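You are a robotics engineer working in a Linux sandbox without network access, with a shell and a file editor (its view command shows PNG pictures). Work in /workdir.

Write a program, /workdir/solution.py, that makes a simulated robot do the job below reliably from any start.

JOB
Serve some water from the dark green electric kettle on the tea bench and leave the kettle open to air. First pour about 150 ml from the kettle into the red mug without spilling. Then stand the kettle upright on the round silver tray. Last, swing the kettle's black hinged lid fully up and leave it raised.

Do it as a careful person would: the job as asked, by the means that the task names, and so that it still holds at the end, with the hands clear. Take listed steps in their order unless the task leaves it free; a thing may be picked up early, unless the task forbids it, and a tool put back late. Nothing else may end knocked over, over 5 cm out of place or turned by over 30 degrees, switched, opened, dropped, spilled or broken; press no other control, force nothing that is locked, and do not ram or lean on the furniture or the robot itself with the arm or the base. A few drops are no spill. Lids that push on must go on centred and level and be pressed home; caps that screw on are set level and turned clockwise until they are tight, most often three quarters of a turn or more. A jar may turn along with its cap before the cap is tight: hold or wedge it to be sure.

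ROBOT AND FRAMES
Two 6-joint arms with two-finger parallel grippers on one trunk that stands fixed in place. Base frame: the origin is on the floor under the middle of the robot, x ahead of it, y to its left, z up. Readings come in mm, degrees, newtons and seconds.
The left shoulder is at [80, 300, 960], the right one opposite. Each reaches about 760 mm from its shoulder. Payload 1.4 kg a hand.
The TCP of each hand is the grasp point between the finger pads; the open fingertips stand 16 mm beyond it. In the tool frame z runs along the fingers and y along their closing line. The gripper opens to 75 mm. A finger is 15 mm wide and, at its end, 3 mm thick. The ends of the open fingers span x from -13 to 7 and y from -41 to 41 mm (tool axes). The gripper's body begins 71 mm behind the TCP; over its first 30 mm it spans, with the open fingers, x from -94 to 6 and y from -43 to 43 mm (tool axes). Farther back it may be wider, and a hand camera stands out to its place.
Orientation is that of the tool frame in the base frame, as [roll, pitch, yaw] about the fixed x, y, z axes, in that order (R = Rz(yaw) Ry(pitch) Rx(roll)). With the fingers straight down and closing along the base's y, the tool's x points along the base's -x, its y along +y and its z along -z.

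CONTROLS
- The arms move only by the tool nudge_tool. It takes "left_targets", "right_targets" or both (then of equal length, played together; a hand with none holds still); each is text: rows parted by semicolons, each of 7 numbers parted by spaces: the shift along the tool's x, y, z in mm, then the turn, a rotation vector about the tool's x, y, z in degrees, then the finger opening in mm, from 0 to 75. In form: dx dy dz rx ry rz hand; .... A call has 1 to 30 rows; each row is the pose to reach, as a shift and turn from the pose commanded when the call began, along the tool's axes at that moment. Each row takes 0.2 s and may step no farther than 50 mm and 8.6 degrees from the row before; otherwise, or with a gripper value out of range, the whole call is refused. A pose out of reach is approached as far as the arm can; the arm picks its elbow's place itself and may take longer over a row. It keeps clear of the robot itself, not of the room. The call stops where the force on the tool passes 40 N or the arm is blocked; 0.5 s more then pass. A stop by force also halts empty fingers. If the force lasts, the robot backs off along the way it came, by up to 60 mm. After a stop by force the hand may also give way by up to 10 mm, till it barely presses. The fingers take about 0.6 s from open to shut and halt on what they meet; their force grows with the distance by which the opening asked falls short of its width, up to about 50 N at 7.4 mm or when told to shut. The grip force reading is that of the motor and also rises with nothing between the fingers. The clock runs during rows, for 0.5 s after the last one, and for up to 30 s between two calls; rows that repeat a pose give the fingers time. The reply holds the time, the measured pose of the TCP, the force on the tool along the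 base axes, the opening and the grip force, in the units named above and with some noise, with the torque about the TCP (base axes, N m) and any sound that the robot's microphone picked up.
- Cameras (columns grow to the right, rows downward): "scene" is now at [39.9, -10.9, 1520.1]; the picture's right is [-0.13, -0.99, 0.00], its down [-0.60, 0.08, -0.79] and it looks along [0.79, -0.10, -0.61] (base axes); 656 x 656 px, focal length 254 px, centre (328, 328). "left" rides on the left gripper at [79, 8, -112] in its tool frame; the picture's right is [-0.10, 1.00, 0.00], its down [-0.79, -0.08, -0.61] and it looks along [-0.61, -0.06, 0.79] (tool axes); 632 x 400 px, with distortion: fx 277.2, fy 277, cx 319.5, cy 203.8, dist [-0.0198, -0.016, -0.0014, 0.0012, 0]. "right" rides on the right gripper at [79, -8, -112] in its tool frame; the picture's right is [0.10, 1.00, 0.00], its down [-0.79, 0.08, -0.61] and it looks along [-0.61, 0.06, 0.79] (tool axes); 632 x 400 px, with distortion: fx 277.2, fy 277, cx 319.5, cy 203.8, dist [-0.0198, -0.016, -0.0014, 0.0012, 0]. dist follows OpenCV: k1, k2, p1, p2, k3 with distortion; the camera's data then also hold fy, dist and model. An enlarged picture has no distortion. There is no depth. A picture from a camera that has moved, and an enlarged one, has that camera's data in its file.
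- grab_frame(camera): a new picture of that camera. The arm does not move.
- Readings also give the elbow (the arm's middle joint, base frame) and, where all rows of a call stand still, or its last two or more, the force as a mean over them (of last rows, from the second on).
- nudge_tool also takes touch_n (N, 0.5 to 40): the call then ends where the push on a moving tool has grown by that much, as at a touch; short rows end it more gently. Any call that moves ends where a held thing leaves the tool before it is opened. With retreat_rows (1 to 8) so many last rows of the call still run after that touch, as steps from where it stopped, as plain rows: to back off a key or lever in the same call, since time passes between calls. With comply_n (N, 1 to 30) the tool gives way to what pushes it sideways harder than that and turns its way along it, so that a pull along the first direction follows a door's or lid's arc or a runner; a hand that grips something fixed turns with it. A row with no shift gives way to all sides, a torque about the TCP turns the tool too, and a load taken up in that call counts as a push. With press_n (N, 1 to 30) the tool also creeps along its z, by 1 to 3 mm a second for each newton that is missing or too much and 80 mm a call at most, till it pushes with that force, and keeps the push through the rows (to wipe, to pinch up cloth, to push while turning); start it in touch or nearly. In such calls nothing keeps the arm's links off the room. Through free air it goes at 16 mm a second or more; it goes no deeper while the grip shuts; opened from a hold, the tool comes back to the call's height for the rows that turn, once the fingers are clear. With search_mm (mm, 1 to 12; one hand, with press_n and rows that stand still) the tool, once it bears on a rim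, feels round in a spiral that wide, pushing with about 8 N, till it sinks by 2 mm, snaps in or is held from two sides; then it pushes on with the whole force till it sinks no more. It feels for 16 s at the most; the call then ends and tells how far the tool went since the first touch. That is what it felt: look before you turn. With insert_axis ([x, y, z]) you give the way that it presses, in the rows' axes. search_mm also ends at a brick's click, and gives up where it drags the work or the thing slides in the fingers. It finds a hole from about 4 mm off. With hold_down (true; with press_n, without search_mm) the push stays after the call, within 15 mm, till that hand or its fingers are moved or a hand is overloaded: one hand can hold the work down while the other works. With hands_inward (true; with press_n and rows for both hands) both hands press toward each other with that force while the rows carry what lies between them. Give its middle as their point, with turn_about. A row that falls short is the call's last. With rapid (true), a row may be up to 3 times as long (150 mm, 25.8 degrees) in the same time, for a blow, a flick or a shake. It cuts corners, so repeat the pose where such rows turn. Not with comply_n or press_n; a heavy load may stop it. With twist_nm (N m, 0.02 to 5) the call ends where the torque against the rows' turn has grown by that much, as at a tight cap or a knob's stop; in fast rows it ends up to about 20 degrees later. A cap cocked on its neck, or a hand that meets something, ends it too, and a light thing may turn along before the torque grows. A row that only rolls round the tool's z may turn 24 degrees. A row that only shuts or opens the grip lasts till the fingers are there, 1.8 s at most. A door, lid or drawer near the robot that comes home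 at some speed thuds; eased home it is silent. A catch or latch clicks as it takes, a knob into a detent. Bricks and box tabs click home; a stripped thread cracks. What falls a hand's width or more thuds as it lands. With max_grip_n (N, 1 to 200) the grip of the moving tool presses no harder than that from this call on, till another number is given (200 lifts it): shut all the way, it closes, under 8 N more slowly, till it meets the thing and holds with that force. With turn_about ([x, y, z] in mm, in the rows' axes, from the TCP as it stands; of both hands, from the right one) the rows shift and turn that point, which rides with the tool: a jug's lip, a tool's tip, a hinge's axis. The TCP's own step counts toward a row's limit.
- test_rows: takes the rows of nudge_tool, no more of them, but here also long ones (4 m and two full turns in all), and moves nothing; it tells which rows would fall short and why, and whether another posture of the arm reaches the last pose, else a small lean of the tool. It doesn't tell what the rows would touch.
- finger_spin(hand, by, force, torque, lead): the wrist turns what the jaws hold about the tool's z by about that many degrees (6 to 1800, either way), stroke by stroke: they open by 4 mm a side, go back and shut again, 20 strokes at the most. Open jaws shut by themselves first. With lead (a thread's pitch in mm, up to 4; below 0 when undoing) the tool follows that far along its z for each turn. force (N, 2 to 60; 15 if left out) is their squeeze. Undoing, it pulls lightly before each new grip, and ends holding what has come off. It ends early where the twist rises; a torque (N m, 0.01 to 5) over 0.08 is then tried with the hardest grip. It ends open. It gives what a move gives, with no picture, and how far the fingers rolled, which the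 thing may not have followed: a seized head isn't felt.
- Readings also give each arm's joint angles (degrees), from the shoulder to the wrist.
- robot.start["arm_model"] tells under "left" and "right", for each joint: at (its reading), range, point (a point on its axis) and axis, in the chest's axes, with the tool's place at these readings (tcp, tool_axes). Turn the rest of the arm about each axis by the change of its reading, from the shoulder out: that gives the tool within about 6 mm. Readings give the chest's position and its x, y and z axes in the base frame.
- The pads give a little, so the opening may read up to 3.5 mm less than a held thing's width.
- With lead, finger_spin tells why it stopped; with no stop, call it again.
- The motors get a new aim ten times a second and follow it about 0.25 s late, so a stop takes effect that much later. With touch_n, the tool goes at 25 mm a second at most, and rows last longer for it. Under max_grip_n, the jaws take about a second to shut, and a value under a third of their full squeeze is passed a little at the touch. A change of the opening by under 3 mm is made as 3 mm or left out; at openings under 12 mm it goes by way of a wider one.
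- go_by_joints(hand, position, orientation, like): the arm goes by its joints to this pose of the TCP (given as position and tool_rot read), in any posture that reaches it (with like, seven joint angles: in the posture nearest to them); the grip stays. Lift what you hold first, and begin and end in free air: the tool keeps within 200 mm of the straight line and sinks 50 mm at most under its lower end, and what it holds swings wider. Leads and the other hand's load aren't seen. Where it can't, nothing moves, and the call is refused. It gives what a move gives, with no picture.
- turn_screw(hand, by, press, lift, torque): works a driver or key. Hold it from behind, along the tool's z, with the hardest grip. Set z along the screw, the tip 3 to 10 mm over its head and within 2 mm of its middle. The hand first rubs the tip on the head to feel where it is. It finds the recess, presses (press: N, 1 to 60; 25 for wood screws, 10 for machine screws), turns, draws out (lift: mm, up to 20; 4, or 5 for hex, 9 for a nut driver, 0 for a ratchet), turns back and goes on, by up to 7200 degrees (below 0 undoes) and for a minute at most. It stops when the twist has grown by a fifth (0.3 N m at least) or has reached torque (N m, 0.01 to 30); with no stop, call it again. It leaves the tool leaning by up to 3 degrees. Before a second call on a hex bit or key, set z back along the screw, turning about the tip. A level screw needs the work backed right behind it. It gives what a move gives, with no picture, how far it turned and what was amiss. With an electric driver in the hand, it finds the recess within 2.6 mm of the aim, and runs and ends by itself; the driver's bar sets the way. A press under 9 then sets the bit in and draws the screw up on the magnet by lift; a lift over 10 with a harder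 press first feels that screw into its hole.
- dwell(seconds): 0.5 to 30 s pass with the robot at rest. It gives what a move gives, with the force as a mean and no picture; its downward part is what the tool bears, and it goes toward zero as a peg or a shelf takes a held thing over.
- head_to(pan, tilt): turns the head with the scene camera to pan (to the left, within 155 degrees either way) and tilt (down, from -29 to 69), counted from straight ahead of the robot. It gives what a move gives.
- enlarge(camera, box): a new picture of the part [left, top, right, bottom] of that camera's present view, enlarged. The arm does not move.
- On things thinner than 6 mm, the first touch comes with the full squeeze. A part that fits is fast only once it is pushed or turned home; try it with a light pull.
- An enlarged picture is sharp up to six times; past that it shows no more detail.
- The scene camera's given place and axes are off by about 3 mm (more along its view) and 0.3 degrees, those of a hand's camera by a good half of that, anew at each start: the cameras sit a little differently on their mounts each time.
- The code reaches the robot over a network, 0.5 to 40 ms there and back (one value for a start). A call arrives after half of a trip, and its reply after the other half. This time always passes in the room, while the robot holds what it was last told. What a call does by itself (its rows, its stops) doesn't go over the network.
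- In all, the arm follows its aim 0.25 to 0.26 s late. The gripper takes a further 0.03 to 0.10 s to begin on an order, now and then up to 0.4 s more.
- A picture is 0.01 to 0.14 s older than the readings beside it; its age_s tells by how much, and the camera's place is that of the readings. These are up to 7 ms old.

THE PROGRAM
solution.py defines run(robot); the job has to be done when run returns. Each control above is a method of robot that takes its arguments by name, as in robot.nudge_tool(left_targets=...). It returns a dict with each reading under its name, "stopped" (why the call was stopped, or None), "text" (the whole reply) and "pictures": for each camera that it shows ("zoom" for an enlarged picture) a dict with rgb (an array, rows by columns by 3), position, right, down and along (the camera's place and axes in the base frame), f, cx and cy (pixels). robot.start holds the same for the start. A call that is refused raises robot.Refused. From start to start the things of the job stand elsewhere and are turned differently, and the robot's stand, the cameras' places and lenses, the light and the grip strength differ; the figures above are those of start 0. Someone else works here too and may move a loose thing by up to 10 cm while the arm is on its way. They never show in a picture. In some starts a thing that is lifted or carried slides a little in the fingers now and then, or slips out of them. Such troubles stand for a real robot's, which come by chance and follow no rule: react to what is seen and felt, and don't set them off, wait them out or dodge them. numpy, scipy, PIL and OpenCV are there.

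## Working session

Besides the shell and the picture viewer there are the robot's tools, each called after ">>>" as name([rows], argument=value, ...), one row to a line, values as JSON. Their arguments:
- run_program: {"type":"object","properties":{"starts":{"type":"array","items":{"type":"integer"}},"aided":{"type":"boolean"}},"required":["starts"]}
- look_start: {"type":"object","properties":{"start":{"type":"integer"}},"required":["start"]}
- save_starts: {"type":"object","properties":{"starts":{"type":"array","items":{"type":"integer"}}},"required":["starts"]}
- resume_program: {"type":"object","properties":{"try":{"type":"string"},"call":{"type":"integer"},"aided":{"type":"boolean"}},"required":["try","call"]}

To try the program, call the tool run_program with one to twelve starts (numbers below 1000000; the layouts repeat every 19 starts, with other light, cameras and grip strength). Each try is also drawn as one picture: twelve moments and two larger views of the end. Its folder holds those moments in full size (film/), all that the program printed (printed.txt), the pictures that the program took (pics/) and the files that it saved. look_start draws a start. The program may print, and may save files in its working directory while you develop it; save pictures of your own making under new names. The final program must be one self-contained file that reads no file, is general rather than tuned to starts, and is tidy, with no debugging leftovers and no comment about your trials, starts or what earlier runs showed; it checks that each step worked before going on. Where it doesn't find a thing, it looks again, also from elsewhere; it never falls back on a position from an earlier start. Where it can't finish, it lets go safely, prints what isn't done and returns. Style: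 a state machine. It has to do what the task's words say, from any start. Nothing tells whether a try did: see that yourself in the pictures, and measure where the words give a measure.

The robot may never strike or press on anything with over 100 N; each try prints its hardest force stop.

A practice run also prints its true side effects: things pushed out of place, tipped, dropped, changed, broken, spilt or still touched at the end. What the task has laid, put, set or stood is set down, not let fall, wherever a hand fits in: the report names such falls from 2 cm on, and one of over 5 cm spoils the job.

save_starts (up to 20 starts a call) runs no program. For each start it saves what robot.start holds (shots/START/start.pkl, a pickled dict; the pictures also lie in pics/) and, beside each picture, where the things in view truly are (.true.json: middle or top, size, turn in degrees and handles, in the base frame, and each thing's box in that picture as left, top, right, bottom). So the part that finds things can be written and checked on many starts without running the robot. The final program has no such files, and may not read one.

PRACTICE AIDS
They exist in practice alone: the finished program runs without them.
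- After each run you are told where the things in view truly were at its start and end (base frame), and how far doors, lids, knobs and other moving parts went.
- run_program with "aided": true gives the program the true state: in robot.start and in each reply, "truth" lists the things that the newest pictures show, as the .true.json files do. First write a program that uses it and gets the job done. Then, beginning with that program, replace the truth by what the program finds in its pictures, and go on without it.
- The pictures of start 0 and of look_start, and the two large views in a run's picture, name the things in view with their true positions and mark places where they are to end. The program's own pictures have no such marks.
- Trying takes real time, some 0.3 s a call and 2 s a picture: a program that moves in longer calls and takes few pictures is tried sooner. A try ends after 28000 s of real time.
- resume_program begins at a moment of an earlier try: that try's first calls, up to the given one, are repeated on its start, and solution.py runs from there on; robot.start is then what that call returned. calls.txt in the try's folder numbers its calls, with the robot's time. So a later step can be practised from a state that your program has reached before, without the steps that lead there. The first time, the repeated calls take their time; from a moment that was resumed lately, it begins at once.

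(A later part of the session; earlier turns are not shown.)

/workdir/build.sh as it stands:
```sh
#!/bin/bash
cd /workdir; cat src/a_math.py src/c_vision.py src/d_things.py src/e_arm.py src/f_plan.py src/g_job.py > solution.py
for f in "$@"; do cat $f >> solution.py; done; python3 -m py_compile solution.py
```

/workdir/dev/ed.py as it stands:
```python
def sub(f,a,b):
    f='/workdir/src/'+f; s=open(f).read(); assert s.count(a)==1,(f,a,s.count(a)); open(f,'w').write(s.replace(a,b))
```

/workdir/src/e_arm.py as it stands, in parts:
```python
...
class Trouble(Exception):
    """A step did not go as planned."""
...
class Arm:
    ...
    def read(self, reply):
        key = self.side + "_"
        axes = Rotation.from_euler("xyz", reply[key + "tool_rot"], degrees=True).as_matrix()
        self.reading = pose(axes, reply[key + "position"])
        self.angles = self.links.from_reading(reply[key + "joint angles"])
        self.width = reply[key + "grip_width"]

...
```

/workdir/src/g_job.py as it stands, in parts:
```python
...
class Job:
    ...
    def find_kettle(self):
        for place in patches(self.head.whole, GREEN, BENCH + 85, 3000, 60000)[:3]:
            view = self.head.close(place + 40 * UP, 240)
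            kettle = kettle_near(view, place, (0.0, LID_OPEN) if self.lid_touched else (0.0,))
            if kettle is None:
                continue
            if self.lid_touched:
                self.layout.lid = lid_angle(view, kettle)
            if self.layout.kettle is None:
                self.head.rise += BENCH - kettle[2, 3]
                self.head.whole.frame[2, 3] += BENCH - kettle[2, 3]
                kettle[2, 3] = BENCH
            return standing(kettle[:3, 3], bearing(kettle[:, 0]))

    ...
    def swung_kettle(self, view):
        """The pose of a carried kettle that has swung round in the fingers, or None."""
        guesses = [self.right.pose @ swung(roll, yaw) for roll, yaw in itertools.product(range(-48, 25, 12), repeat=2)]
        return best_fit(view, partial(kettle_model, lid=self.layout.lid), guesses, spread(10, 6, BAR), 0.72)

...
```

>>> run_program(starts=[212], aided=true)

```text
start 212: the program ran to its end; ended at 610 s after 363 calls; force stops 0; side effects: none; picture: runs/053_start212/film.png
truly, at the start (base frame, mm): kettle middle [595.0, 215.0, 1018.0], turned -179.0 degrees; mug middle [638.0, -206.0, 969.0], turned -165.0 degrees; serving tray top [611.0, -8.0, 922.0], turned 88.0 degrees; kettle lid middle [623.0, 214.0, 1119.0], turned to -0.0 degrees (shut 0.0, open 82.0); kettle switch middle [569.0, 311.0, 942.0], turned to -0.0 degrees (shut 0.0, open 14.0); tokens drawer middle [628.0, -230.0, 764.0], slid to 0.0 (shut 0.0, open 336.0); spoons drawer middle [628.0, 221.0, 764.0], slid to 0.0 (shut 0.0, open 336.0); serving tray middle [611.0, -8.0, 930.0], turned 88.0 degrees
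truly, at the end (base frame, mm): kettle middle [608.0, -28.0, 1022.0], turned -120.0 degrees; mug middle [638.0, -206.0, 969.0], turned -165.0 degrees; serving tray top [611.0, -8.0, 922.0], turned 88.0 degrees; kettle lid middle [598.0, -47.0, 1180.0], turned to 82.0 degrees (shut 0.0, open 82.0)
truly, parts that move: kettle lid turns from 0 (shut) to 82 (open) degrees: -0 at the start, -0 to 82 on the way, 82 at the end; kettle switch turns from 0 (shut) to 14 (open) degrees: -0 at the start, -0 to -0 on the way, 0 at the end; tokens drawer slides from 0 (shut) to 336 (open) mm: 0 at the start, 0 to 0 on the way, 0 at the end; spoons drawer slides from 0 (shut) to 336 (open) mm: 0 at the start, 0 to 0 on the way, 0 at the end; mill crank turns from 0 (shut) to 360 (open) degrees: -0 at the start, -0 to -0 on the way, -0 at the end; sugar plunger slides from 0 (shut) to 12 (open) mm: -0 at the start, -0 to -0 on the way, -0 at the end; coffee plunger slides from 0 (shut) to 12 (open) mm: -0 at the start, -0 to -0 on the way, -0 at the end; tea plunger slides from 0 (shut) to 12 (open) mm: -0 at the start, -0 to -0 on the way, -0 at the end
Trouble in take: stopped in row 30 (right hand): the arm was blocked; the commanded pose is now the measured one
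Trouble in pour: the kettle is not seen over the mug
Trouble in put_back: row 1 (row 1: the arm can't take that pose from this posture; short by 0.0 mm and 3.0 degrees)
Done: about 146 ml poured.
```

```bash
cd /workdir && sed -E 's/ +/ /g; s/\[ /[/g' runs/053_start212/log.txt | awk '$1>=46 && $1<=215' | cut -c1-215 | head -150
```

```text
 46 69.7 mv right pos [542.9 85.1 1043.4] err [-3.8 2.3 -0.5] dq [0.5 -0.2 0.8 -0.9 -0.1 -0.6] lag 8 w 31.0 F 0 load [0. 0. 0.] trueK [540.9 200.5 920. ] yaw -101 lean 0.2 lid -0.0
 47 70.5 mv right pos [544.4 84. 1043.1] err [-2.2 1.1 -0.8] dq [0.3 -0.1 0.4 -0.1 -0.1 -0.1] lag 9 w 31.0 F 0 load [0. 0. 0.] trueK [541.5 200.1 920. ] yaw -100 lean 0.1 lid -0.0
 48 72.0 fingers 0.0 right pos [545.1 80. 1041.6] err [-1.5 -2.8 -2.4] dq [0.1 -0. -0.1 1.5 -0.7 -0.6] lag 8 w 22.1 F 53 load [0. 0. 0.] trueK [542.8 201.1 920.1] yaw -99 lean 0.1 lid -0.0
 49 72.8 mv right pos [544.3 80.3 1041.8] err [-0.8 0.3 0.2] dq [0.1 0. -0.1 0.2 -0.2 0. ] lag 1 w 22.1 F 53 load [0. 0. 0.] trueK [542.8 201.1 920.1] yaw -99 lean 0.1 lid -0.0
 50 75.7 mv right pos [512.1 91. 1045.5] err [-0.2 -2.8 1.6] dq [-0.2 -1. 0.5 2.7 -0.2 3.8] lag 53 w 21.8 F 53 load [0. 0. 6.4] trueK [532.4 206.6 920.3] yaw -109 lean 0.3 lid -0.0
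 51 82.8 STOPPED stopped in row 30 (right hand): the arm was blocked; the commanded pose is now the measured one
 51 82.8 == recover trueK [476.5 -359.7 1041.6] yaw -102 lean 61.3 lid -0.0
 52 83.5 mv left pos [231.1 502.6 1126.3] err [1.6 0.6 -1.7] dq [-0.3 0.7 -0.2 0.2 0.4 -0.7] lag 2 w 36.2 F 0 load [0. 0. 0.] 
 52 83.5 == put_back trueK [480.3 -357.9 1041.3] yaw -103 lean 60.4 lid -0.0
 53 85.9 mv right pos [574.7 -334.1 1282.1] err [-1.9 -2.7 4.5] dq [-0.5 -1.6 1.9 -1.4 1.3 0.3] lag 62 w 21.1 F 52 load [0. 0. 10.5] trueK [504.2 -319.3 1116. ] yaw -107 lean 54.3 lid -0.0
 54 86.7 mv right pos [577. -332. 1277.6] err [0.4 -0.6 0. ] dq [-0.2 -0.7 1.3 -1. 0.6 0.4] lag 63 w 21.1 F 53 load [0. 0. 10.5] trueK [505. -318.1 1113. ] yaw -107 lean 54.9 lid -0.0
 55 86.7 fit check_load kettle 93/100 ev120 [508.4 -311.8 1107.9] moved 13/6.0 vs true [2.2 5.2 -4.5] [-0. 0.4 -0.2]
 56 93.9 mv right pos [532.6 95.5 1045.1] err [1. 6.4 -0.6] dq [0.4 2.2 -2.9 -1.1 -0.9 -1.4] lag 7 w 20.6 F 54 load [0. 0. 0.] trueK [531.4 216.1 921.6] yaw -101 lean 1.1 lid -0.0
 57 95.3 fingers 22.6 right pos [532.2 93.4 1047.2] err [0.6 4.3 1.5] dq [0.4 2.3 -3. -2.2 -1.2 -3.8] lag 6 w 24.0 F 7 load [0. 0. 0.] trueK [532.4 215.9 920. ] yaw -101 lean 0.1 lid -0.0
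 58 96.0 mv right pos [532.2 93.4 1047.2] err [0.6 4.3 1.5] dq [0.4 2.3 -3. -2.2 -1.2 -3.8] lag 6 w 24.0 F 7 load [0. 0. 0.] trueK [532.4 215.9 920. ] yaw -101 lean 0.1 lid -0.0
 59 96.8 mv right pos [534. 92.6 1047.6] err [1.8 -0.9 0.4] dq [-0.1 1.1 -0.9 -2.6 -0.3 -2.8] lag 2 w 24.0 F 6 load [0. 0. 0.] trueK [533.3 216.2 919.9] yaw -100 lean 0.1 lid -0.0
 60 98.3 fingers 36.0 right pos [534.6 94.1 1049.5] err [2.4 0.6 2.3] dq [-0.1 1.1 -1.2 -2.5 0. -2.3] lag 3 w 36.0 F 0 load [0. 0. 0.] trueK [533.3 216.2 919.9] yaw -100 lean 0.1 lid -0.0
 61 101.2 mv right pos [432.8 123.7 1065.1] err [6.5 1.6 -3.8] dq [-0.5 3.5 -2.1 -9. 1.5 -7.7] lag 9 w 36.0 F 0 load [0. 0. 0.] 
 62 103.8 mv right pos [436.6 78.6 1256.8] err [-0.7 5.3 -1.1] dq [0.3 1.5 -0.7 -3.3 0.4 -1.2] lag 5 w 36.0 F 0 load [0. 0. 0.] 
 63 108.9 mv right pos [237.5 -502.1 1123.8] err [8. -0.1 -4.2] dq [1.8 0.3 1.8 -2.8 -1.1 1.3] lag 9 w 36.0 F 0 load [0. 0. 0.] 
 63 108.9 == survey trueK [533.3 216.2 919.9] yaw -100 lean 0.1 lid -0.0
 66 109.9 fit kettle_near body 77/100 ev86 [527.9 223.3 924.3] moved 24/0.3 
 66 109.9 NEAR [531.6 225.2 920. ] vs true [-1.7 9. 0. ] [0.2 0.6 0.2] False
 67 109.9 fit find_mug mug 92/100 ev106 [649.9 -191.6 925.2] moved 13/0.4 vs true [-6.9 9.3 5.2]
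 68 109.9 fit find_tray tray 97/100 ev122 [608.6 -1.1 921.3] moved 2/0.5 
 68 109.9 == take trueK [533.3 216.2 919.9] yaw -100 lean 0.1 lid -0.0
 69 118.2 mv right pos [418.1 101.2 1236. ] err [0.4 -3.8 2.8] dq [-0.3 -1.1 2.7 -4.2 0.9 -1.6] lag 4 w 52.1 F 0 load [0. 0. 0.] 
 70 120.1 mv right pos [439.8 115.7 1084.1] err [4.7 -0.7 8.1] dq [-0.4 0.3 1. -8. 0.8 -5.1] lag 8 w 52.1 F 0 load [0. 0. 0.] 
 71 120.8 mv right pos [437.3 116.5 1084.1] err [2.3 0. 8.2] dq [-0.1 0.3 0.8 -7.5 0.2 -4.6] lag 8 w 52.1 F 0 load [0. 0. 0.] 
 72 121.6 mv right pos [436.7 119.3 1080.1] err [1.6 2.8 4.1] dq [-0. 0.4 -0.4 -2.3 0.1 -0.1] lag 7 w 52.1 F 0 load [0. 0. 0.] 
 73 122.3 mv right pos [436.4 118.7 1078.1] err [1.3 2.2 2.1] dq [-0. 0.4 -0.5 -1. 0.1 -0. ] lag 8 w 52.1 F 0 load [0. 0. 0.] 
 74 122.3 fit line_up kettle 92/100 ev114 [528.9 233. 919.1] moved 8/1.4 vs true [0.3 15.3 -1.5] [-1. 0.3 1.3]
 74 122.3 correct right bias [1.5 -1.7 0.4 1.9 -3.3 3.2]
 75 124.9 mv right pos [471.3 110.5 1055.4] err [-3.1 1. 5.4] dq [0.4 -0.6 -0.2 0.4 -0.4 0.7] lag 9 w 52.1 F 0 load [0. 0. 0.] 
 76 125.6 mv right pos [474. 109.8 1050.8] err [-0.5 0.3 0.8] dq [0.1 -0.1 -0.6 1.5 -0.3 1.4] lag 8 w 52.1 F 0 load [0. 0. 0.] 
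 77 125.6 fit line_up kettle 92/100 ev87 [537.1 221.8 921.2] moved 7/2.2 vs true [-1.8 5.4 -0. ] [0.7 0.6 -1.8]
 77 125.6 correct right bias [1.6 -1.3 0.2 1. -5. 3. ]
 78 128.2 mv right pos [521.1 102.9 1047.7] err [-0.6 1.8 1.7] dq [0.1 0. -1. 2. -0.2 1.8] lag 11 w 52.1 F 0 load [0. 0. 0.] trueK [533.3 216.2 919.9] yaw -100 lean 0.1 lid -0.0
 79 128.9 mv right pos [522.3 102.9 1047.9] err [0.6 1.8 1.9] dq [0. 0.2 -1.4 2.2 -0.1 1.6] lag 12 w 52.1 F 0 load [0. 0. 0.] trueK [533.3 216.2 919.9] yaw -100 lean 0.1 lid -0.0
 80 129.6 mv right pos [522.3 103. 1046.8] err [0.6 1.9 0.8] dq [0. 0.2 -0.5 0.2 0.3 0.2] lag 13 w 52.1 F 0 load [0. 0. 0.] trueK [533.3 216.2 919.9] yaw -100 lean 0.1 lid -0.0
 81 130.4 mv right pos [521.8 101.6 1044.7] err [0.1 0.5 -1.3] dq [0. 0.2 -0.3 0.5 -0. 0.1] lag 12 w 52.1 F 0 load [0. 0. 0.] trueK [533.3 216.2 919.9] yaw -100 lean 0.1 lid -0.0
 82 131.9 fingers 31.0 right pos [522.1 101.9 1046.4] err [0.4 0.9 0.4] dq [0. 0.2 -0.3 -0.2 0.1 -0.4] lag 13 w 31.0 F 0 load [0. 0. 0.] trueK [533.3 216.2 919.9] yaw -100 lean 0.1 lid -0.0
 83 133.5 mv right pos [538.4 99.7 1043.5] err [-5. 2.5 -2.4] dq [0.6 -0.2 0.6 0.2 -0.3 -0.4] lag 11 w 31.0 F 0 load [0. 0. 0.] trueK [533.4 216.6 920.1] yaw -100 lean 0.1 lid -0.0
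 84 134.2 mv right pos [541.2 99. 1042.2] err [-2.2 1.8 -3.8] dq [0.3 0.2 -0.4 1.8 -0.2 0.6] lag 10 w 31.0 F 0 load [0. 0. 0.] trueK [535.4 215.8 920.1] yaw -99 lean 0.1 lid -0.0
 85 136.0 fingers 0.0 right pos [543.5 94.6 1041.1] err [0.1 -2.5 -4.9] dq [-0.1 0.1 -0.2 2.1 -0.3 0.5] lag 6 w 20.9 F 53 load [0. 0. 0.] trueK [537.5 216.1 920. ] yaw -97 lean 0.0 lid -0.0
 86 136.7 mv right pos [544.9 93.8 1040.4] err [1.4 -0.8 -0.7] dq [-0.1 0.4 0. -1.3 -0.2 -1. ] lag 1 w 20.9 F 53 load [0. 0. 0.] trueK [537.5 216.3 920. ] yaw -97 lean 0.0 lid -0.0
 87 139.6 mv right pos [519.4 100.8 1044.4] err [5. 3. -1.6] dq [-0.2 2.2 -0.5 -9.4 0.7 -8.3] lag 57 w 20.4 F 52 load [0. 0. 6.2] trueK [533.7 223. 920.6] yaw -106 lean 0.5 lid -0.0
 88 146.2 mv right pos [543.4 -241.5 1289. ] err [5.8 4.1 -5.8] dq [0.1 0.6 1. -2.5 0.2 0.3] lag 64 w 20.4 F 53 load [0. 0. 10.5] trueK [531.5 -191.9 1117.8] yaw -129 lean 36.8 lid -0.0
 89 147.0 mv right pos [538. -244.2 1292.2] err [0.5 1.5 -2.6] dq [0.1 -0.2 0.7 0.2 0.3 0.6] lag 64 w 20.4 F 53 load [0. 0. 10.5] trueK [522.1 -196.6 1121.6] yaw -128 lean 38.0 lid -0.0
 90 147.0 fit check_load kettle 92/100 ev100 [530. -189.5 1113.8] moved 20/8.5 vs true [7.9 4.6 -8.3] [-0.1 0.7 0.8]
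 90 147.0 == carry trueK [522. -196.9 1121.7] yaw -128 lean 38.2 lid -0.0
 92 147.0 fit find_mug mug 44/100 ev20 FAIL [648.2 -191.3 927.2] moved 32/0.0 vs true [-8.6 9.7 7.2]
 93 150.8 mv right pos [494.4 -354.7 1281. ] err [3.2 1.8 -2.5] dq [0.1 0.5 -0.6 1. 0.3 1.9] lag 57 w 20.4 F 53 load [0. 0. 10.5] trueK [457.7 -322.5 1109.6] yaw -135 lean 49.5 lid -0.0
 93 150.8 == aim trueK [457.7 -322.5 1109.6] yaw -135 lean 49.5 lid -0.0
 94 156.6 mv left pos [530. -17.4 1392.2] err [0.8 9.6 10. ] dq [0.9 0.3 -2.2 0.8 -0.4 -0.8] lag 14 w 0.0 F 38 load [0. 0. 0.] 
 95 157.4 mv left pos [529.7 -25.9 1384.3] err [0.5 1.1 2.1] dq [0.2 0.4 -1. 0.4 -0.3 -0.3] lag 12 w 0.0 F 38 load [0. 0. 0.] 
 96 158.1 mv left pos [529.4 -27.8 1382.9] err [0.2 -0.8 0.6] dq [-0. 0.4 -0.7 0.2 -0.2 -0.3] lag 11 w 0.0 F 38 load [0. 0. 0.] 
 98 158.1 fit find_mug mug 97/100 ev116 [650.1 -191.6 925.1] moved 15/0.4 vs true [-6.8 9.4 5.1]
 100 158.1 fit mug_in mug 96/100 ev119 [667.9 -199.2 936.2] moved 22/2.6 vs true [11.1 1.8 16.2]
 100 158.1 correct left bias [-2.2 -1.3 0.3 -3.7 4.3 -0.1]
 101 159.9 mv left pos [527.7 -28.2 1381.9] err [-1.5 -1.2 -0.4] dq [-0.1 0.3 -1.2 1.4 -0.2 0.1] lag 10 w 0.0 F 38 load [0. 0. 0.] 
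 101 159.9 == pour trueK [457.1 -322.4 1109.6] yaw -135 lean 49.4 lid -0.0
 102 162.1 mv right pos [496.7 -354.1 1206.1] err [5.4 2.4 0.3] dq [0.1 1. -1.9 2. 0.4 2. ] lag 53 w 20.4 F 53 load [0. 0. 10.5] trueK [459.9 -321.7 1034.9] yaw -135 lean 49.8 lid -0.0
 103 162.8 mv right pos [493.4 -355.9 1205.6] err [2.1 0.6 -0.2] dq [-0. 0.2 -0.2 -0.2 0.4 0.7] lag 54 w 20.4 F 53 load [0. 0. 10.5] trueK [457.6 -323.5 1032.7] yaw -135 lean 49.7 lid -0.0
 104 162.8 fit mug_in mug 91/100 ev105 [649.5 -191.4 920.4] moved 1/1.1 vs true [-7.4 9.5 0.4]
 104 162.8 fit pour kettle 77/100 ev68 wide 0.81 ev72
 104 162.8 WATER tilt 52.0 [0. 19.5] lean 49.7 spout [-31.7 9.7 178.7] err [2.1 0.6 -0.2]
 105 166.4 mv right pos [517. -351.9 1214.9] err [-7. -0.9 5.5] dq [0.1 -1.5 1.2 -1.1 -0.3 0.1] lag 49 w 20.4 F 54 load [0. 0. 10.5] trueK [462.9 -334.2 1046. ] yaw -131 lean 56.9 lid -0.0
 106 166.4 fit mug_in mug 91/100 ev107 [649.4 -191.4 920.5] moved 0/0.0 vs true [-7.4 9.5 0.5]
 106 166.4 fit pour kettle 76/100 ev73 wide 0.76 ev73
 106 166.4 WATER tilt 60.0 [0. 19.5] lean 56.8 spout [-26.5 7.8 165.8] err [-7. -0.9 5.5]
 107 168.8 mv right pos [521.6 -351.4 1209.2] err [-6.6 -2.4 6.1] dq [-0.1 -1.4 0.8 -0.4 -0.2 0.1] lag 49 w 20.4 F 53 load [0. 0. 10.5] trueK [466.3 -333.3 1040.5] yaw -131 lean 57.3 lid -0.0
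 108 168.8 fit mug_in mug 91/100 ev108 [649.4 -191.3 920.6] moved 0/0.0 vs true [-7.5 9.7 0.6]
 108 168.8 fit pour kettle 77/100 ev75 wide 0.79 ev74
 108 168.8 WATER tilt 60.0 [0. 19.5] lean 57.3 spout [-23.2 5.7 159.3] err [-6.6 -2.4 6.1]
 109 171.4 mv right pos [530.2 -348.2 1209.2] err [-7.8 -2.7 6.4] dq [-0.1 -1.8 1.4 -1. -0.2 0.1] lag 50 w 20.4 F 53 load [0. 0. 10.5] trueK [470.8 -334.5 1041. ] yaw -129 lean 59.1 lid -0.0
 111 174.4 fit mug_in mug 90/100 ev107 [649.4 -191.4 920.6] moved 0/0.0 vs true [-7.4 9.6 0.6]
 111 174.4 fit pour kettle 74/100 ev73 wide 0.73 ev74
 111 174.4 WATER tilt 62.0 [0. 19.5] lean 59.0 spout [-19. 5.1 153.5] err [-7.8 -2.7 6.4]
 112 177.0 mv right pos [538.2 -345.9 1208.3] err [-6.4 -2. 7.2] dq [-0. -1.4 0.9 -1. -0.3 -0.3] lag 50 w 20.4 F 53 load [0. 0. 10.5] trueK [473.9 -337.2 1041.6] yaw -127 lean 61.4 lid -0.0
 114 180.0 fit mug_in mug 92/100 ev109 [649.5 -191.4 920.2] moved 0/0.0 vs true [-7.3 9.6 0.2]
 114 180.0 fit pour kettle 79/100 ev76 wide 0.78 ev76
 114 180.0 WATER tilt 64.0 [0. 19.5] lean 61.4 spout [-16.9 4. 145.6] err [-6. -2.7 6.4]
 115 182.4 mv right pos [542.9 -345.2 1206.1] err [-7.2 -2.1 6. ] dq [-0. -1.6 1.1 -0.5 -0.3 0.4] lag 52 w 20.4 F 53 load [0. 0. 10.5] trueK [474.1 -339.1 1041. ] yaw -125 lean 63.2 lid -0.0
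 117 185.4 fit mug_in mug 91/100 ev105 [649.8 -191.5 920. ] moved 0/0.0 vs true [-7.1 9.5 0. ]
 117 185.4 fit pour kettle 76/100 ev76 wide 0.76 ev77
 117 185.4 WATER tilt 66.0 [0. 19.5] lean 63.0 spout [-17. 5.5 139.6] err [-7.2 -2.1 6.6]
 118 188.1 mv right pos [552.1 -344.1 1204. ] err [-5. -0.4 6.7] dq [0.1 -1.2 0.5 -0.3 -0.1 0.3] lag 52 w 20.4 F 53 load [0. 0. 10.5] trueK [479.5 -341.9 1041.5] yaw -123 lean 64.9 lid -0.0
 120 191.1 fit mug_in mug 88/100 ev99 [649.9 -191.6 919.8] moved 0/0.1 vs true [-7. 9.4 -0.2]
 120 191.1 fit pour kettle 73/100 ev72 wide 0.74 ev76
 120 191.1 WATER tilt 68.0 [0. 19.5] lean 64.9 spout [-14.4 3.6 132.6] err [-4.7 -0.3 7.3]
 121 193.6 mv right pos [556.9 -344.2 1203.6] err [-5.4 0.4 5.9] dq [0.2 -1.3 0.6 0.2 -0.1 0.5] lag 54 w 20.4 F 53 load [0. 0. 10.5] trueK [478.9 -346.8 1043.5] yaw -121 lean 67.4 lid -0.0
 123 196.6 fit mug_in mug 85/100 ev95 [649.8 -191.6 919.8] moved 0/0.0 vs true [-7. 9.4 -0.2]
 123 196.6 fit pour kettle 75/100 ev75 wide 0.78 ev78
 123 196.6 WATER tilt 70.0 [0. 19.5] lean 67.4 spout [-17.5 2.6 125. ] err [-5. 0.5 5.7]
 124 199.0 mv right pos [563.9 -344.8 1210.2] err [-6.1 -0.6 6.9] dq [0.1 -1.4 1. -1.2 -0.3 -0.3] lag 53 w 20.4 F 53 load [0. 0. 10.5] trueK [482.8 -351.4 1051.9] yaw -120 lean 69.2 lid -0.0
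 126 202.1 fit mug_in mug 88/100 ev102 [649.8 -191.5 919.9] moved 0/0.1 vs true [-7. 9.4 -0.1]
 126 202.1 fit pour kettle 74/100 ev74 wide 0.74 ev75
 126 202.1 WATER tilt 72.0 [0. 19.5] lean 69.2 spout [-18.1 -2.1 126.9] err [-6.1 -0.6 7.5]
 127 204.6 mv right pos [570.9 -342.5 1215.8] err [-5.7 -1.7 8.2] dq [-0. -1.3 0.7 -0.9 -0.1 -0.2] lag 53 w 20.4 F 52 load [0. 0. 10.5] trueK [485.5 -353.5 1059.5] yaw -116 lean 71.1 lid -0.0
 129 207.6 fit mug_in mug 92/100 ev104 [649.9 -191.6 919.6] moved 0/0.1 vs true [-7. 9.3 -0.4]
 129 207.6 fit pour kettle 75/100 ev76 wide 0.77 ev78
 129 207.6 WATER tilt 74.0 [0. 19.5] lean 71.1 spout [-17.6 -1.2 127.7] err [-5.7 -1.7 8.2]
 130 210.0 mv right pos [577.3 -339.4 1217.5] err [-6.1 -2. 6.7] dq [-0. -1.5 1.4 -1.4 0. -0.4] lag 55 w 20.4 F 53 load [0. 0. 10.5] trueK [488.3 -356.9 1063.9] yaw -113 lean 73.3 lid -0.0
 132 213.1 fit mug_in mug 91/100 ev104 [649.9 -191.5 919.9] moved 0/0.0 vs true [-6.9 9.5 -0.1]
 132 213.1 fit pour kettle 74/100 ev73 wide 0.78 ev77
 132 213.1 WATER tilt 76.0 [0. 19.5] lean 73.2 spout [-18.4 -1.4 124.2] err [-6.1 -2. 7.3]
 133 215.5 mv right pos [583.5 -336.6 1225.6] err [-7.5 -3. 9.2] dq [-0.1 -1.7 1.2 -1.1 -0.2 -0.4] lag 54 w 20.4 F 53 load [0. 0. 10.5] trueK [490.9 -359.2 1074.1] yaw -110 lean 75.1 lid -0.0
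 135 218.5 fit mug_in mug 89/100 ev105 [649.9 -191.4 920. ] moved 0/0.0 vs true [-7. 9.6 -0. ]
 135 218.5 fit pour kettle 74/100 ev71 wide 0.74 ev72
 135 218.5 WATER tilt 78.0 [0. 19.5] lean 75.2 spout [-19.2 -1.8 127.1] err [-7.5 -3. 9. ]
 136 221.0 mv right pos [592. -333.8 1228.6] err [-7.2 -4.8 9.7] dq [-0.3 -1.6 0.9 -0.8 -0.2 -0.4] lag 54 w 20.4 F 53 load [0. 0. 10.5] trueK [495.5 -361.1 1080.8] yaw -105 lean 77.2 lid -0.0
 138 224.1 fit mug_in mug 92/100 ev107 [649.8 -191.4 919.8] moved 0/0.1 vs true [-7. 9.6 -0.2]
 138 224.1 fit pour kettle 74/100 ev73 wide 0.76 ev80
 138 224.1 WATER tilt 80.0 [0. 19.5] lean 77.2 spout [-18.2 -3.6 127. ] err [-7.5 -4.1 10.8]
 139 226.4 mv right pos [597.7 -328.5 1231.1] err [-6.8 -5.3 9.7] dq [-0.4 -1.7 0.8 -0.4 0.1 -0. ] lag 55 w 20.4 F 53 load [0. 0. 10.5] trueK [498.7 -360.1 1085.8] yaw -100 lean 79.2 lid -0.0
 141 229.4 fit mug_in mug 89/100 ev104 [649.8 -191.3 920.1] moved 0/0.1 vs true [-7. 9.7 0.1]
 141 229.4 fit pour kettle 72/100 ev72 wide 0.75 ev74
 141 229.4 WATER tilt 82.0 [0. 19.5] lean 79.0 spout [-16.2 -1.8 124.4] err [-6.3 -4.2 8.9]
 142 231.9 mv right pos [603.9 -323.9 1235.6] err [-5.7 -5.3 9.4] dq [-0.4 -1.5 0.9 -0.7 0.3 -0.6] lag 55 w 20.4 F 54 load [0. 0. 10.5] trueK [500.2 -361.1 1095. ] yaw -92 lean 81.6 lid -0.0
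 144 235.0 fit mug_in mug 89/100 ev105 [650. -191.3 920. ] moved 0/0.1 vs true [-6.9 9.6 -0. ]
 144 235.0 fit pour kettle 70/100 ev67 wide 0.70 ev70
 144 235.0 WATER tilt 84.0 [0. 19.5] lean 81.6 spout [-18.2 -1.7 124.5] err [-5.7 -5.3 9.4]
 145 237.6 mv right pos [609.3 -316.8 1242.1] err [-6.1 -4.5 11.2] dq [-0.3 -1.5 0.5 -0.2 0.3 -0. ] lag 54 w 20.4 F 53 load [0. 0. 10.5] trueK [504.8 -357.7 1104.2] yaw -87 lean 83.1 lid -0.0
 147 240.6 fit mug_in mug 90/100 ev106 [649.8 -191.3 920.2] moved 0/0.0 vs true [-7.1 9.7 0.2]
 147 240.6 fit pour kettle 73/100 ev68 wide 0.74 ev67
 147 240.6 WATER tilt 86.0 [0. 19.5] lean 82.8 spout [-13. 0.4 129. ] err [-5.7 -4.4 10.9]
 148 243.0 mv right pos [612.4 -313.1 1248.6] err [-6.5 -5.2 14.3] dq [-0.4 -1.5 0.4 -1.2 0.2 -0.9] lag 51 w 20.4 F 54 load [0. 0. 10.5] trueK [505.2 -358.5 1113.5] yaw -80 lean 85.0 lid -0.0
 150 246.1 fit mug_in mug 92/100 ev108 [649.6 -191.2 920.4] moved 0/0.0 vs true [-7.2 9.8 0.4]
 150 246.1 fit pour kettle 67/100 ev58 wide 0.69 ev54
 150 246.1 WATER tilt 88.0 [37. 37.] lean 84.9 spout [-15.6 -0. 130.7] err [-6.3 -5.1 13.7]
 151 248.7 mv right pos [616.6 -306.1 1250. ] err [-6.5 -5.5 13.6] dq [-0.4 -1.4 -0.1 0.1 0.2 -0.3] lag 49 w 20.4 F 53 load [0. 0. 10.1] trueK [505.3 -354.7 1119.6] yaw -67 lean 87.0 lid -0.0
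 153 251.8 fit mug_in mug 92/100 ev105 [649.6 -191.3 920.2] moved 0/0.0 vs true [-7.2 9.7 0.2]
 153 251.8 fit swung_kettle kettle 63/100 ev37 FAIL [501.6 -349.9 1108.7] moved 69/70.8 vs true [-3.7 2.2 -10.3] [-1.1 0.6 -0.1]
 153 251.8 fit pour kettle 0/100 ev-inf wide 0.63 ev37
 153 251.8 == recover trueK [505.9 -354.9 1120. ] yaw -66 lean 87.2 lid -0.0
 154 259.3 mv right pos [493.8 -356.5 1207.3] err [2.5 -0. 1.5] dq [-0.1 0.2 -0.2 -1.1 0.5 0.4] lag 51 w 20.4 F 53 load [0. 0. 10.1] trueK [459.9 -324. 1035.3] yaw -136 lean 49.3 lid -0.0
 155 264.4 mv left pos [231.8 500.6 1127.9] err [2.3 -1.4 -0.1] dq [-0.9 0.7 -0.7 0.8 0.5 -0.1] lag 3 w 0.0 F 38 load [0. 0. 0.] 
 155 264.4 == put_back trueK [459.7 -324.3 1035.4] yaw -136 lean 49.2 lid -0.0
 156 269.1 mv right pos [547.9 -187.7 1294. ] err [-9.4 -7.7 15.8] dq [-0.1 -2.8 2.7 -4.7 -0.5 -1.7] lag 55 w 20.4 F 53 load [0. 0. 10.1] trueK [555.2 -123.5 1129. ] yaw -125 lean 26.3 lid -0.0
 157 269.8 mv right pos [554. -183.4 1286.8] err [-3.4 -3.4 8.6] dq [-0.1 -0.9 0.3 -1.8 -0.2 -0.4] lag 51 w 20.4 F 54 load [0. 0. 10.1] trueK [556.7 -120.4 1122.6] yaw -124 lean 27.3 lid -0.0
 158 270.5 mv right pos [556.6 -180.5 1280.2] err [-0.7 -0.5 2. ] dq [-0. -0.1 -0.3 0. -0.1 0.4] lag 52 w 20.4 F 53 load [0. 0. 10.1] trueK [556.7 -119.4 1115. ] yaw -123 lean 28.5 lid -0.0
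 159 270.5 fit check_load kettle 90/100 ev97 [560.6 -110. 1109.5] moved 5/1.2 vs true [6.5 5.9 -6.3] [-0.7 0.4 1. ]
 160 277.7 mv right pos [540.8 94.3 1044.5] err [5.6 4. -1.3] dq [-0.2 2.1 -3.4 1.2 0.1 -0.5] lag 14 w 20.4 F 53 load [0. 0. 0.] trueK [544.4 217.5 921. ] yaw -102 lean 0.6 lid -0.0
 161 279.4 == recover trueK [544. 217.5 920.1] yaw -102 lean 0.1 lid -0.0
 162 280.1 mv right pos [540.5 93.7 1043.7] err [0.1 0.3 0.7] dq [0. 0. 0.1 -0.6 0.1 0. ] lag 1 w 22.3 F 0 load [0. 0. 0.] trueK [544. 217.5 920.1] yaw -102 lean 0.1 lid -0.0
 163 281.7 fingers 36.0 right pos [540.8 93.9 1044. ] err [0.5 0.5 1. ] dq [0. 0.3 0.1 -2.1 0.3 -1.4] lag 1 w 36.2 F 0 load [0. 0. 0.] trueK [544. 217.5 920.1] yaw -102 lean 0.1 lid -0.0
 164 284.6 mv right pos [438.6 127.2 1057. ] err [2.8 0.4 -8.6] dq [-0.2 1.3 0.4 -3.1 1. -2.2] lag 9 w 36.2 F 0 load [0. 0. 0.] 
 165 285.4 mv left pos [231.6 501. 1127.5] err [2.1 -1. -0.5] dq [-0.8 0.7 -0.6 0.7 0.5 -0.1] lag 3 w 0.0 F 38 load [0. 0. 0.] 
 166 287.8 mv right pos [449.3 81.4 1248.9] err [2.4 6. -11.8] dq [0. 0.8 0.6 0.5 0.1 1.1] lag 13 w 36.2 F 0 load [0. 0. 0.] 
```

```bash
cd /workdir && python3 - <<'E'
import cv2,numpy as np,glob
r='runs/053_start212/'
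fs=[glob.glob(r+'**/fit_%03d.jpg'%n,recursive=True)[0] for n in (141,150,153)]
L=[l for l in open(r+'log.txt') if 'fit pour' in l]
print(*[l.split()[0]+':'+l.split()[5]+l.split()[6] for l in L])
fs.append(glob.glob(r+'**/fit_%03d.jpg'%int(L[-1].split()[0]),recursive=True)[0])
ims=[cv2.resize(cv2.imread(f),(760,640)) for f in fs]
cv2.imwrite('/tmp/m.png',np.vstack([np.hstack(ims[:2]),np.hstack(ims[2:])]))
E
for f in runs/04[4-9]*/log.txt; do grep 'fit pour' $f | awk -v f=$f '{split($6,a,"/"); s=s" "a[1]} END{if(s)print f, s}' | cut -c6-130; done
```

```text
104:77/100ev68 106:76/100ev73 108:77/100ev75 111:74/100ev73 114:79/100ev76 117:76/100ev76 120:73/100ev72 123:75/100ev75 126:74/100ev74 129:75/100ev76 132:74/100ev73 135:74/100ev71 138:74/100ev73 141:72/100ev72 144:70/100ev67 147:73/100ev68 150:67/100ev58 153:0/100ev-inf 207:87/100ev102 209:88/100ev112 212:85/100ev115 215:87/100ev111 218:81/100ev101 221:82/100ev99 224:81/100ev96 227:80/100ev99 230:83/100ev106 233:80/100ev108 236:83/100ev107 239:83/100ev110 242:82/100ev110 245:85/100ev111 248:82/100ev103 251:82/100ev97 254:80/100ev88 257:75/100ev81 260:77/100ev85
044_start125/log.txt  83 88 84 83 87 86 85 82 81 78 77 79 79 80 79 80 80 93 89 81
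044_start127/log.txt  84 88 85 84 81 85 83 83 88 86 86 86 84 82 88 84 89 84 88
044_start128/log.txt  29 25 28 25 26 22 73 74 85 86 86 85 81 82 78 83 85 82 86 84 83 82 81 85 83 84 81 84
044_start129/log.txt  84 89 93 94 89 91 87 85 82 83 88 88 89 89 86 86 83 85 84 81
044_start130/log.txt  76 80 82 84 86 86 85 87 86 83 85 85 87 83 85 83 85 87 85 85 83 82
044_start133/log.txt  65 80 83 82 86 81 81 79 76 73 73 79 83 84 84 88 98 90 95 87 82 86
046_start117/log.txt  66 72 75 76 75 78 76 73 77 78 77 78 75 76 72 80 75 73 75 70 71
046_start128/log.txt  19 79 83 86 85 81 81 78 84 84 86 85 85 87 86 87 90 89 89 89 87
046_start131/log.txt  51 83 90 86 86 87 89 89 89 88 90 91 89 86 85 88 86 88 88 84
046_start132/log.txt  80 82 81 79 77 74 81 74 79 79 84 84 86 86 86 81 78 77 78 72 70
047_start128/log.txt  24 77 86 88 88 85 80 81 80 87 84 87 87 89 88 86 86 89 86 88 83
049_start134/log.txt  82 84 86 85 88 85 85 85 87 87 87 90 88 86 87 89 86 89 88 84 81 84
049_start137/log.txt  81 77 78 78 82 82 80 78 78 81 80 80 78 78 83 77 81 80 83 81 79
049_start140/log.txt  86 91 86 89 91 90 87 91 84 86 84 82 84 88 88 89 86 84 87 84 83
049_start142/log.txt  78 80 80 86 91 89 89 90 89 87 92 88 88 88 88 87 86 86 91 89 89 89
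```

View /tmp/m.png

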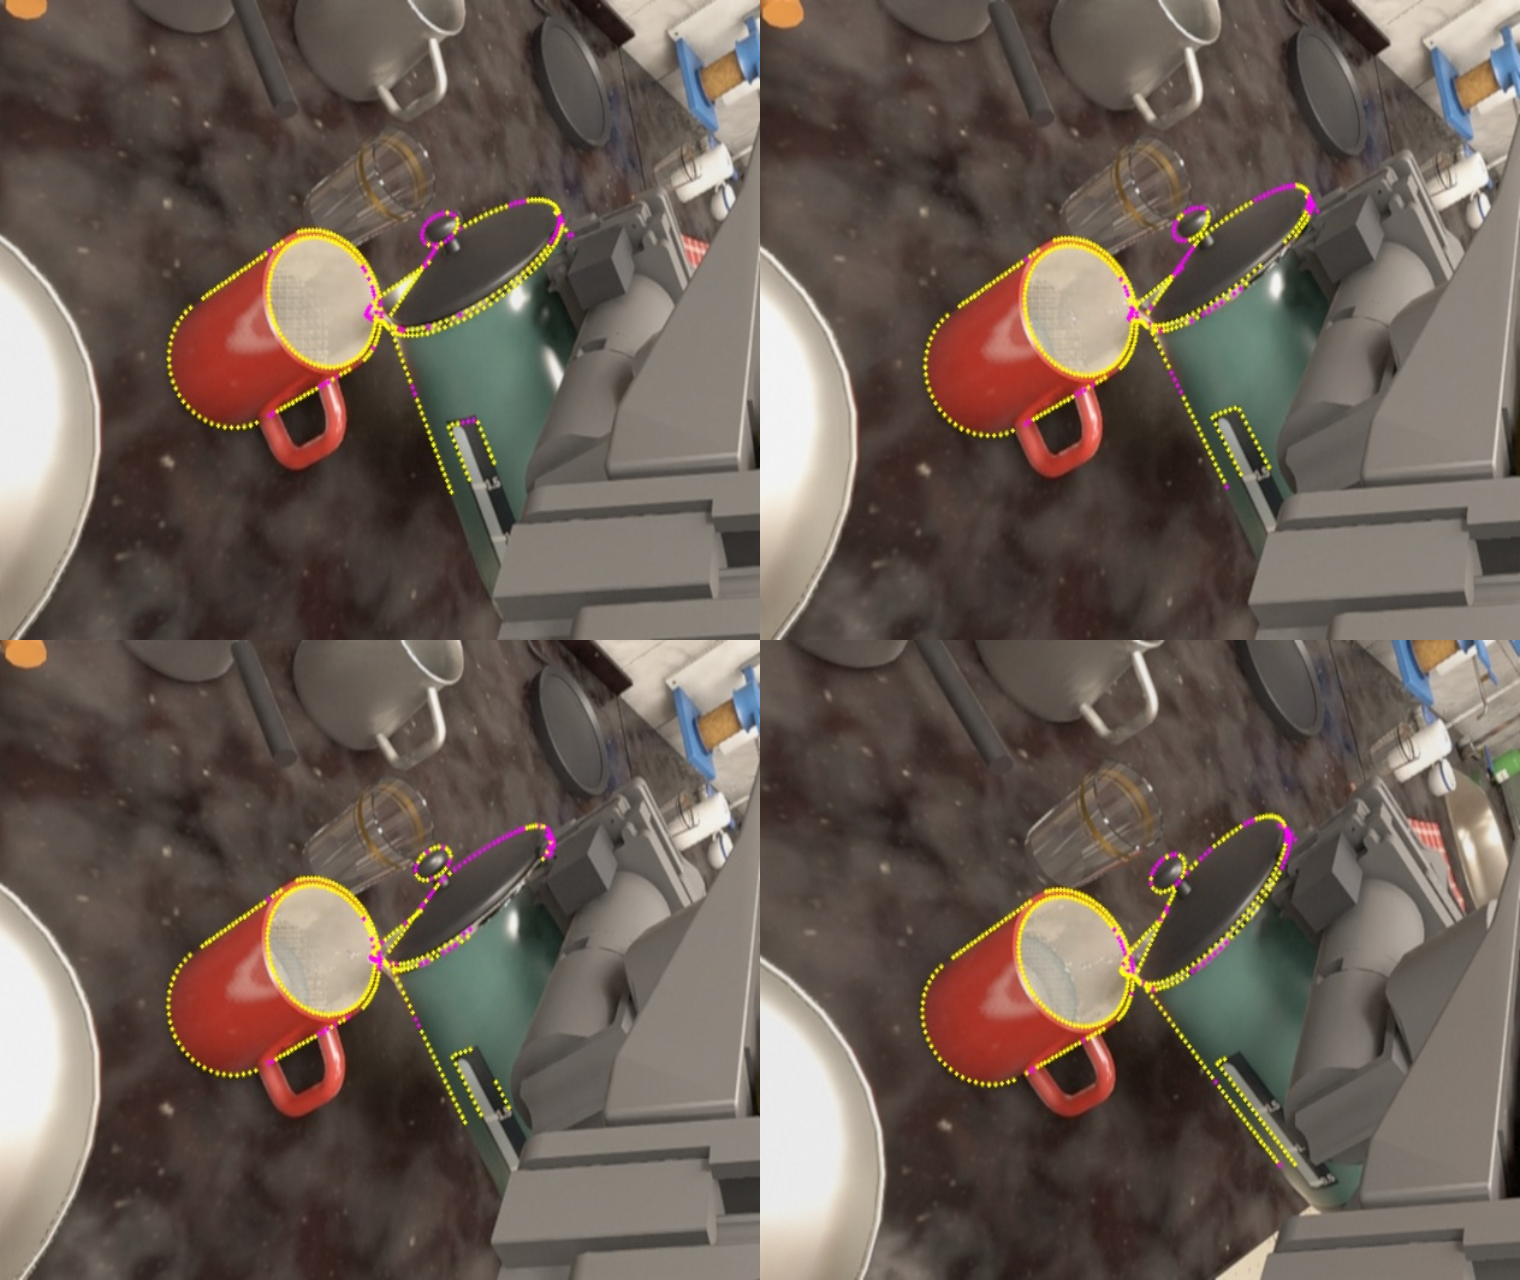

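```bash
cd /workdir && python3 - <<'E'
exec(open('dev/ed.py').read())
sub('g_job.py','''        if kettle is None:
            kettle = self.swung_kettle(view)
        if kettle is None:
            raise Trouble("the kettle is not seen over the mug")''','''        if kettle is None:
            kettle = steady if share > 0.5 else self.swung_kettle(view)     # in its expected place it needs less proof
        if kettle is None:
            raise Trouble("the kettle is not seen over the mug")''')
E
./build.sh src/y_dev.py
```

```text
(no output)
```

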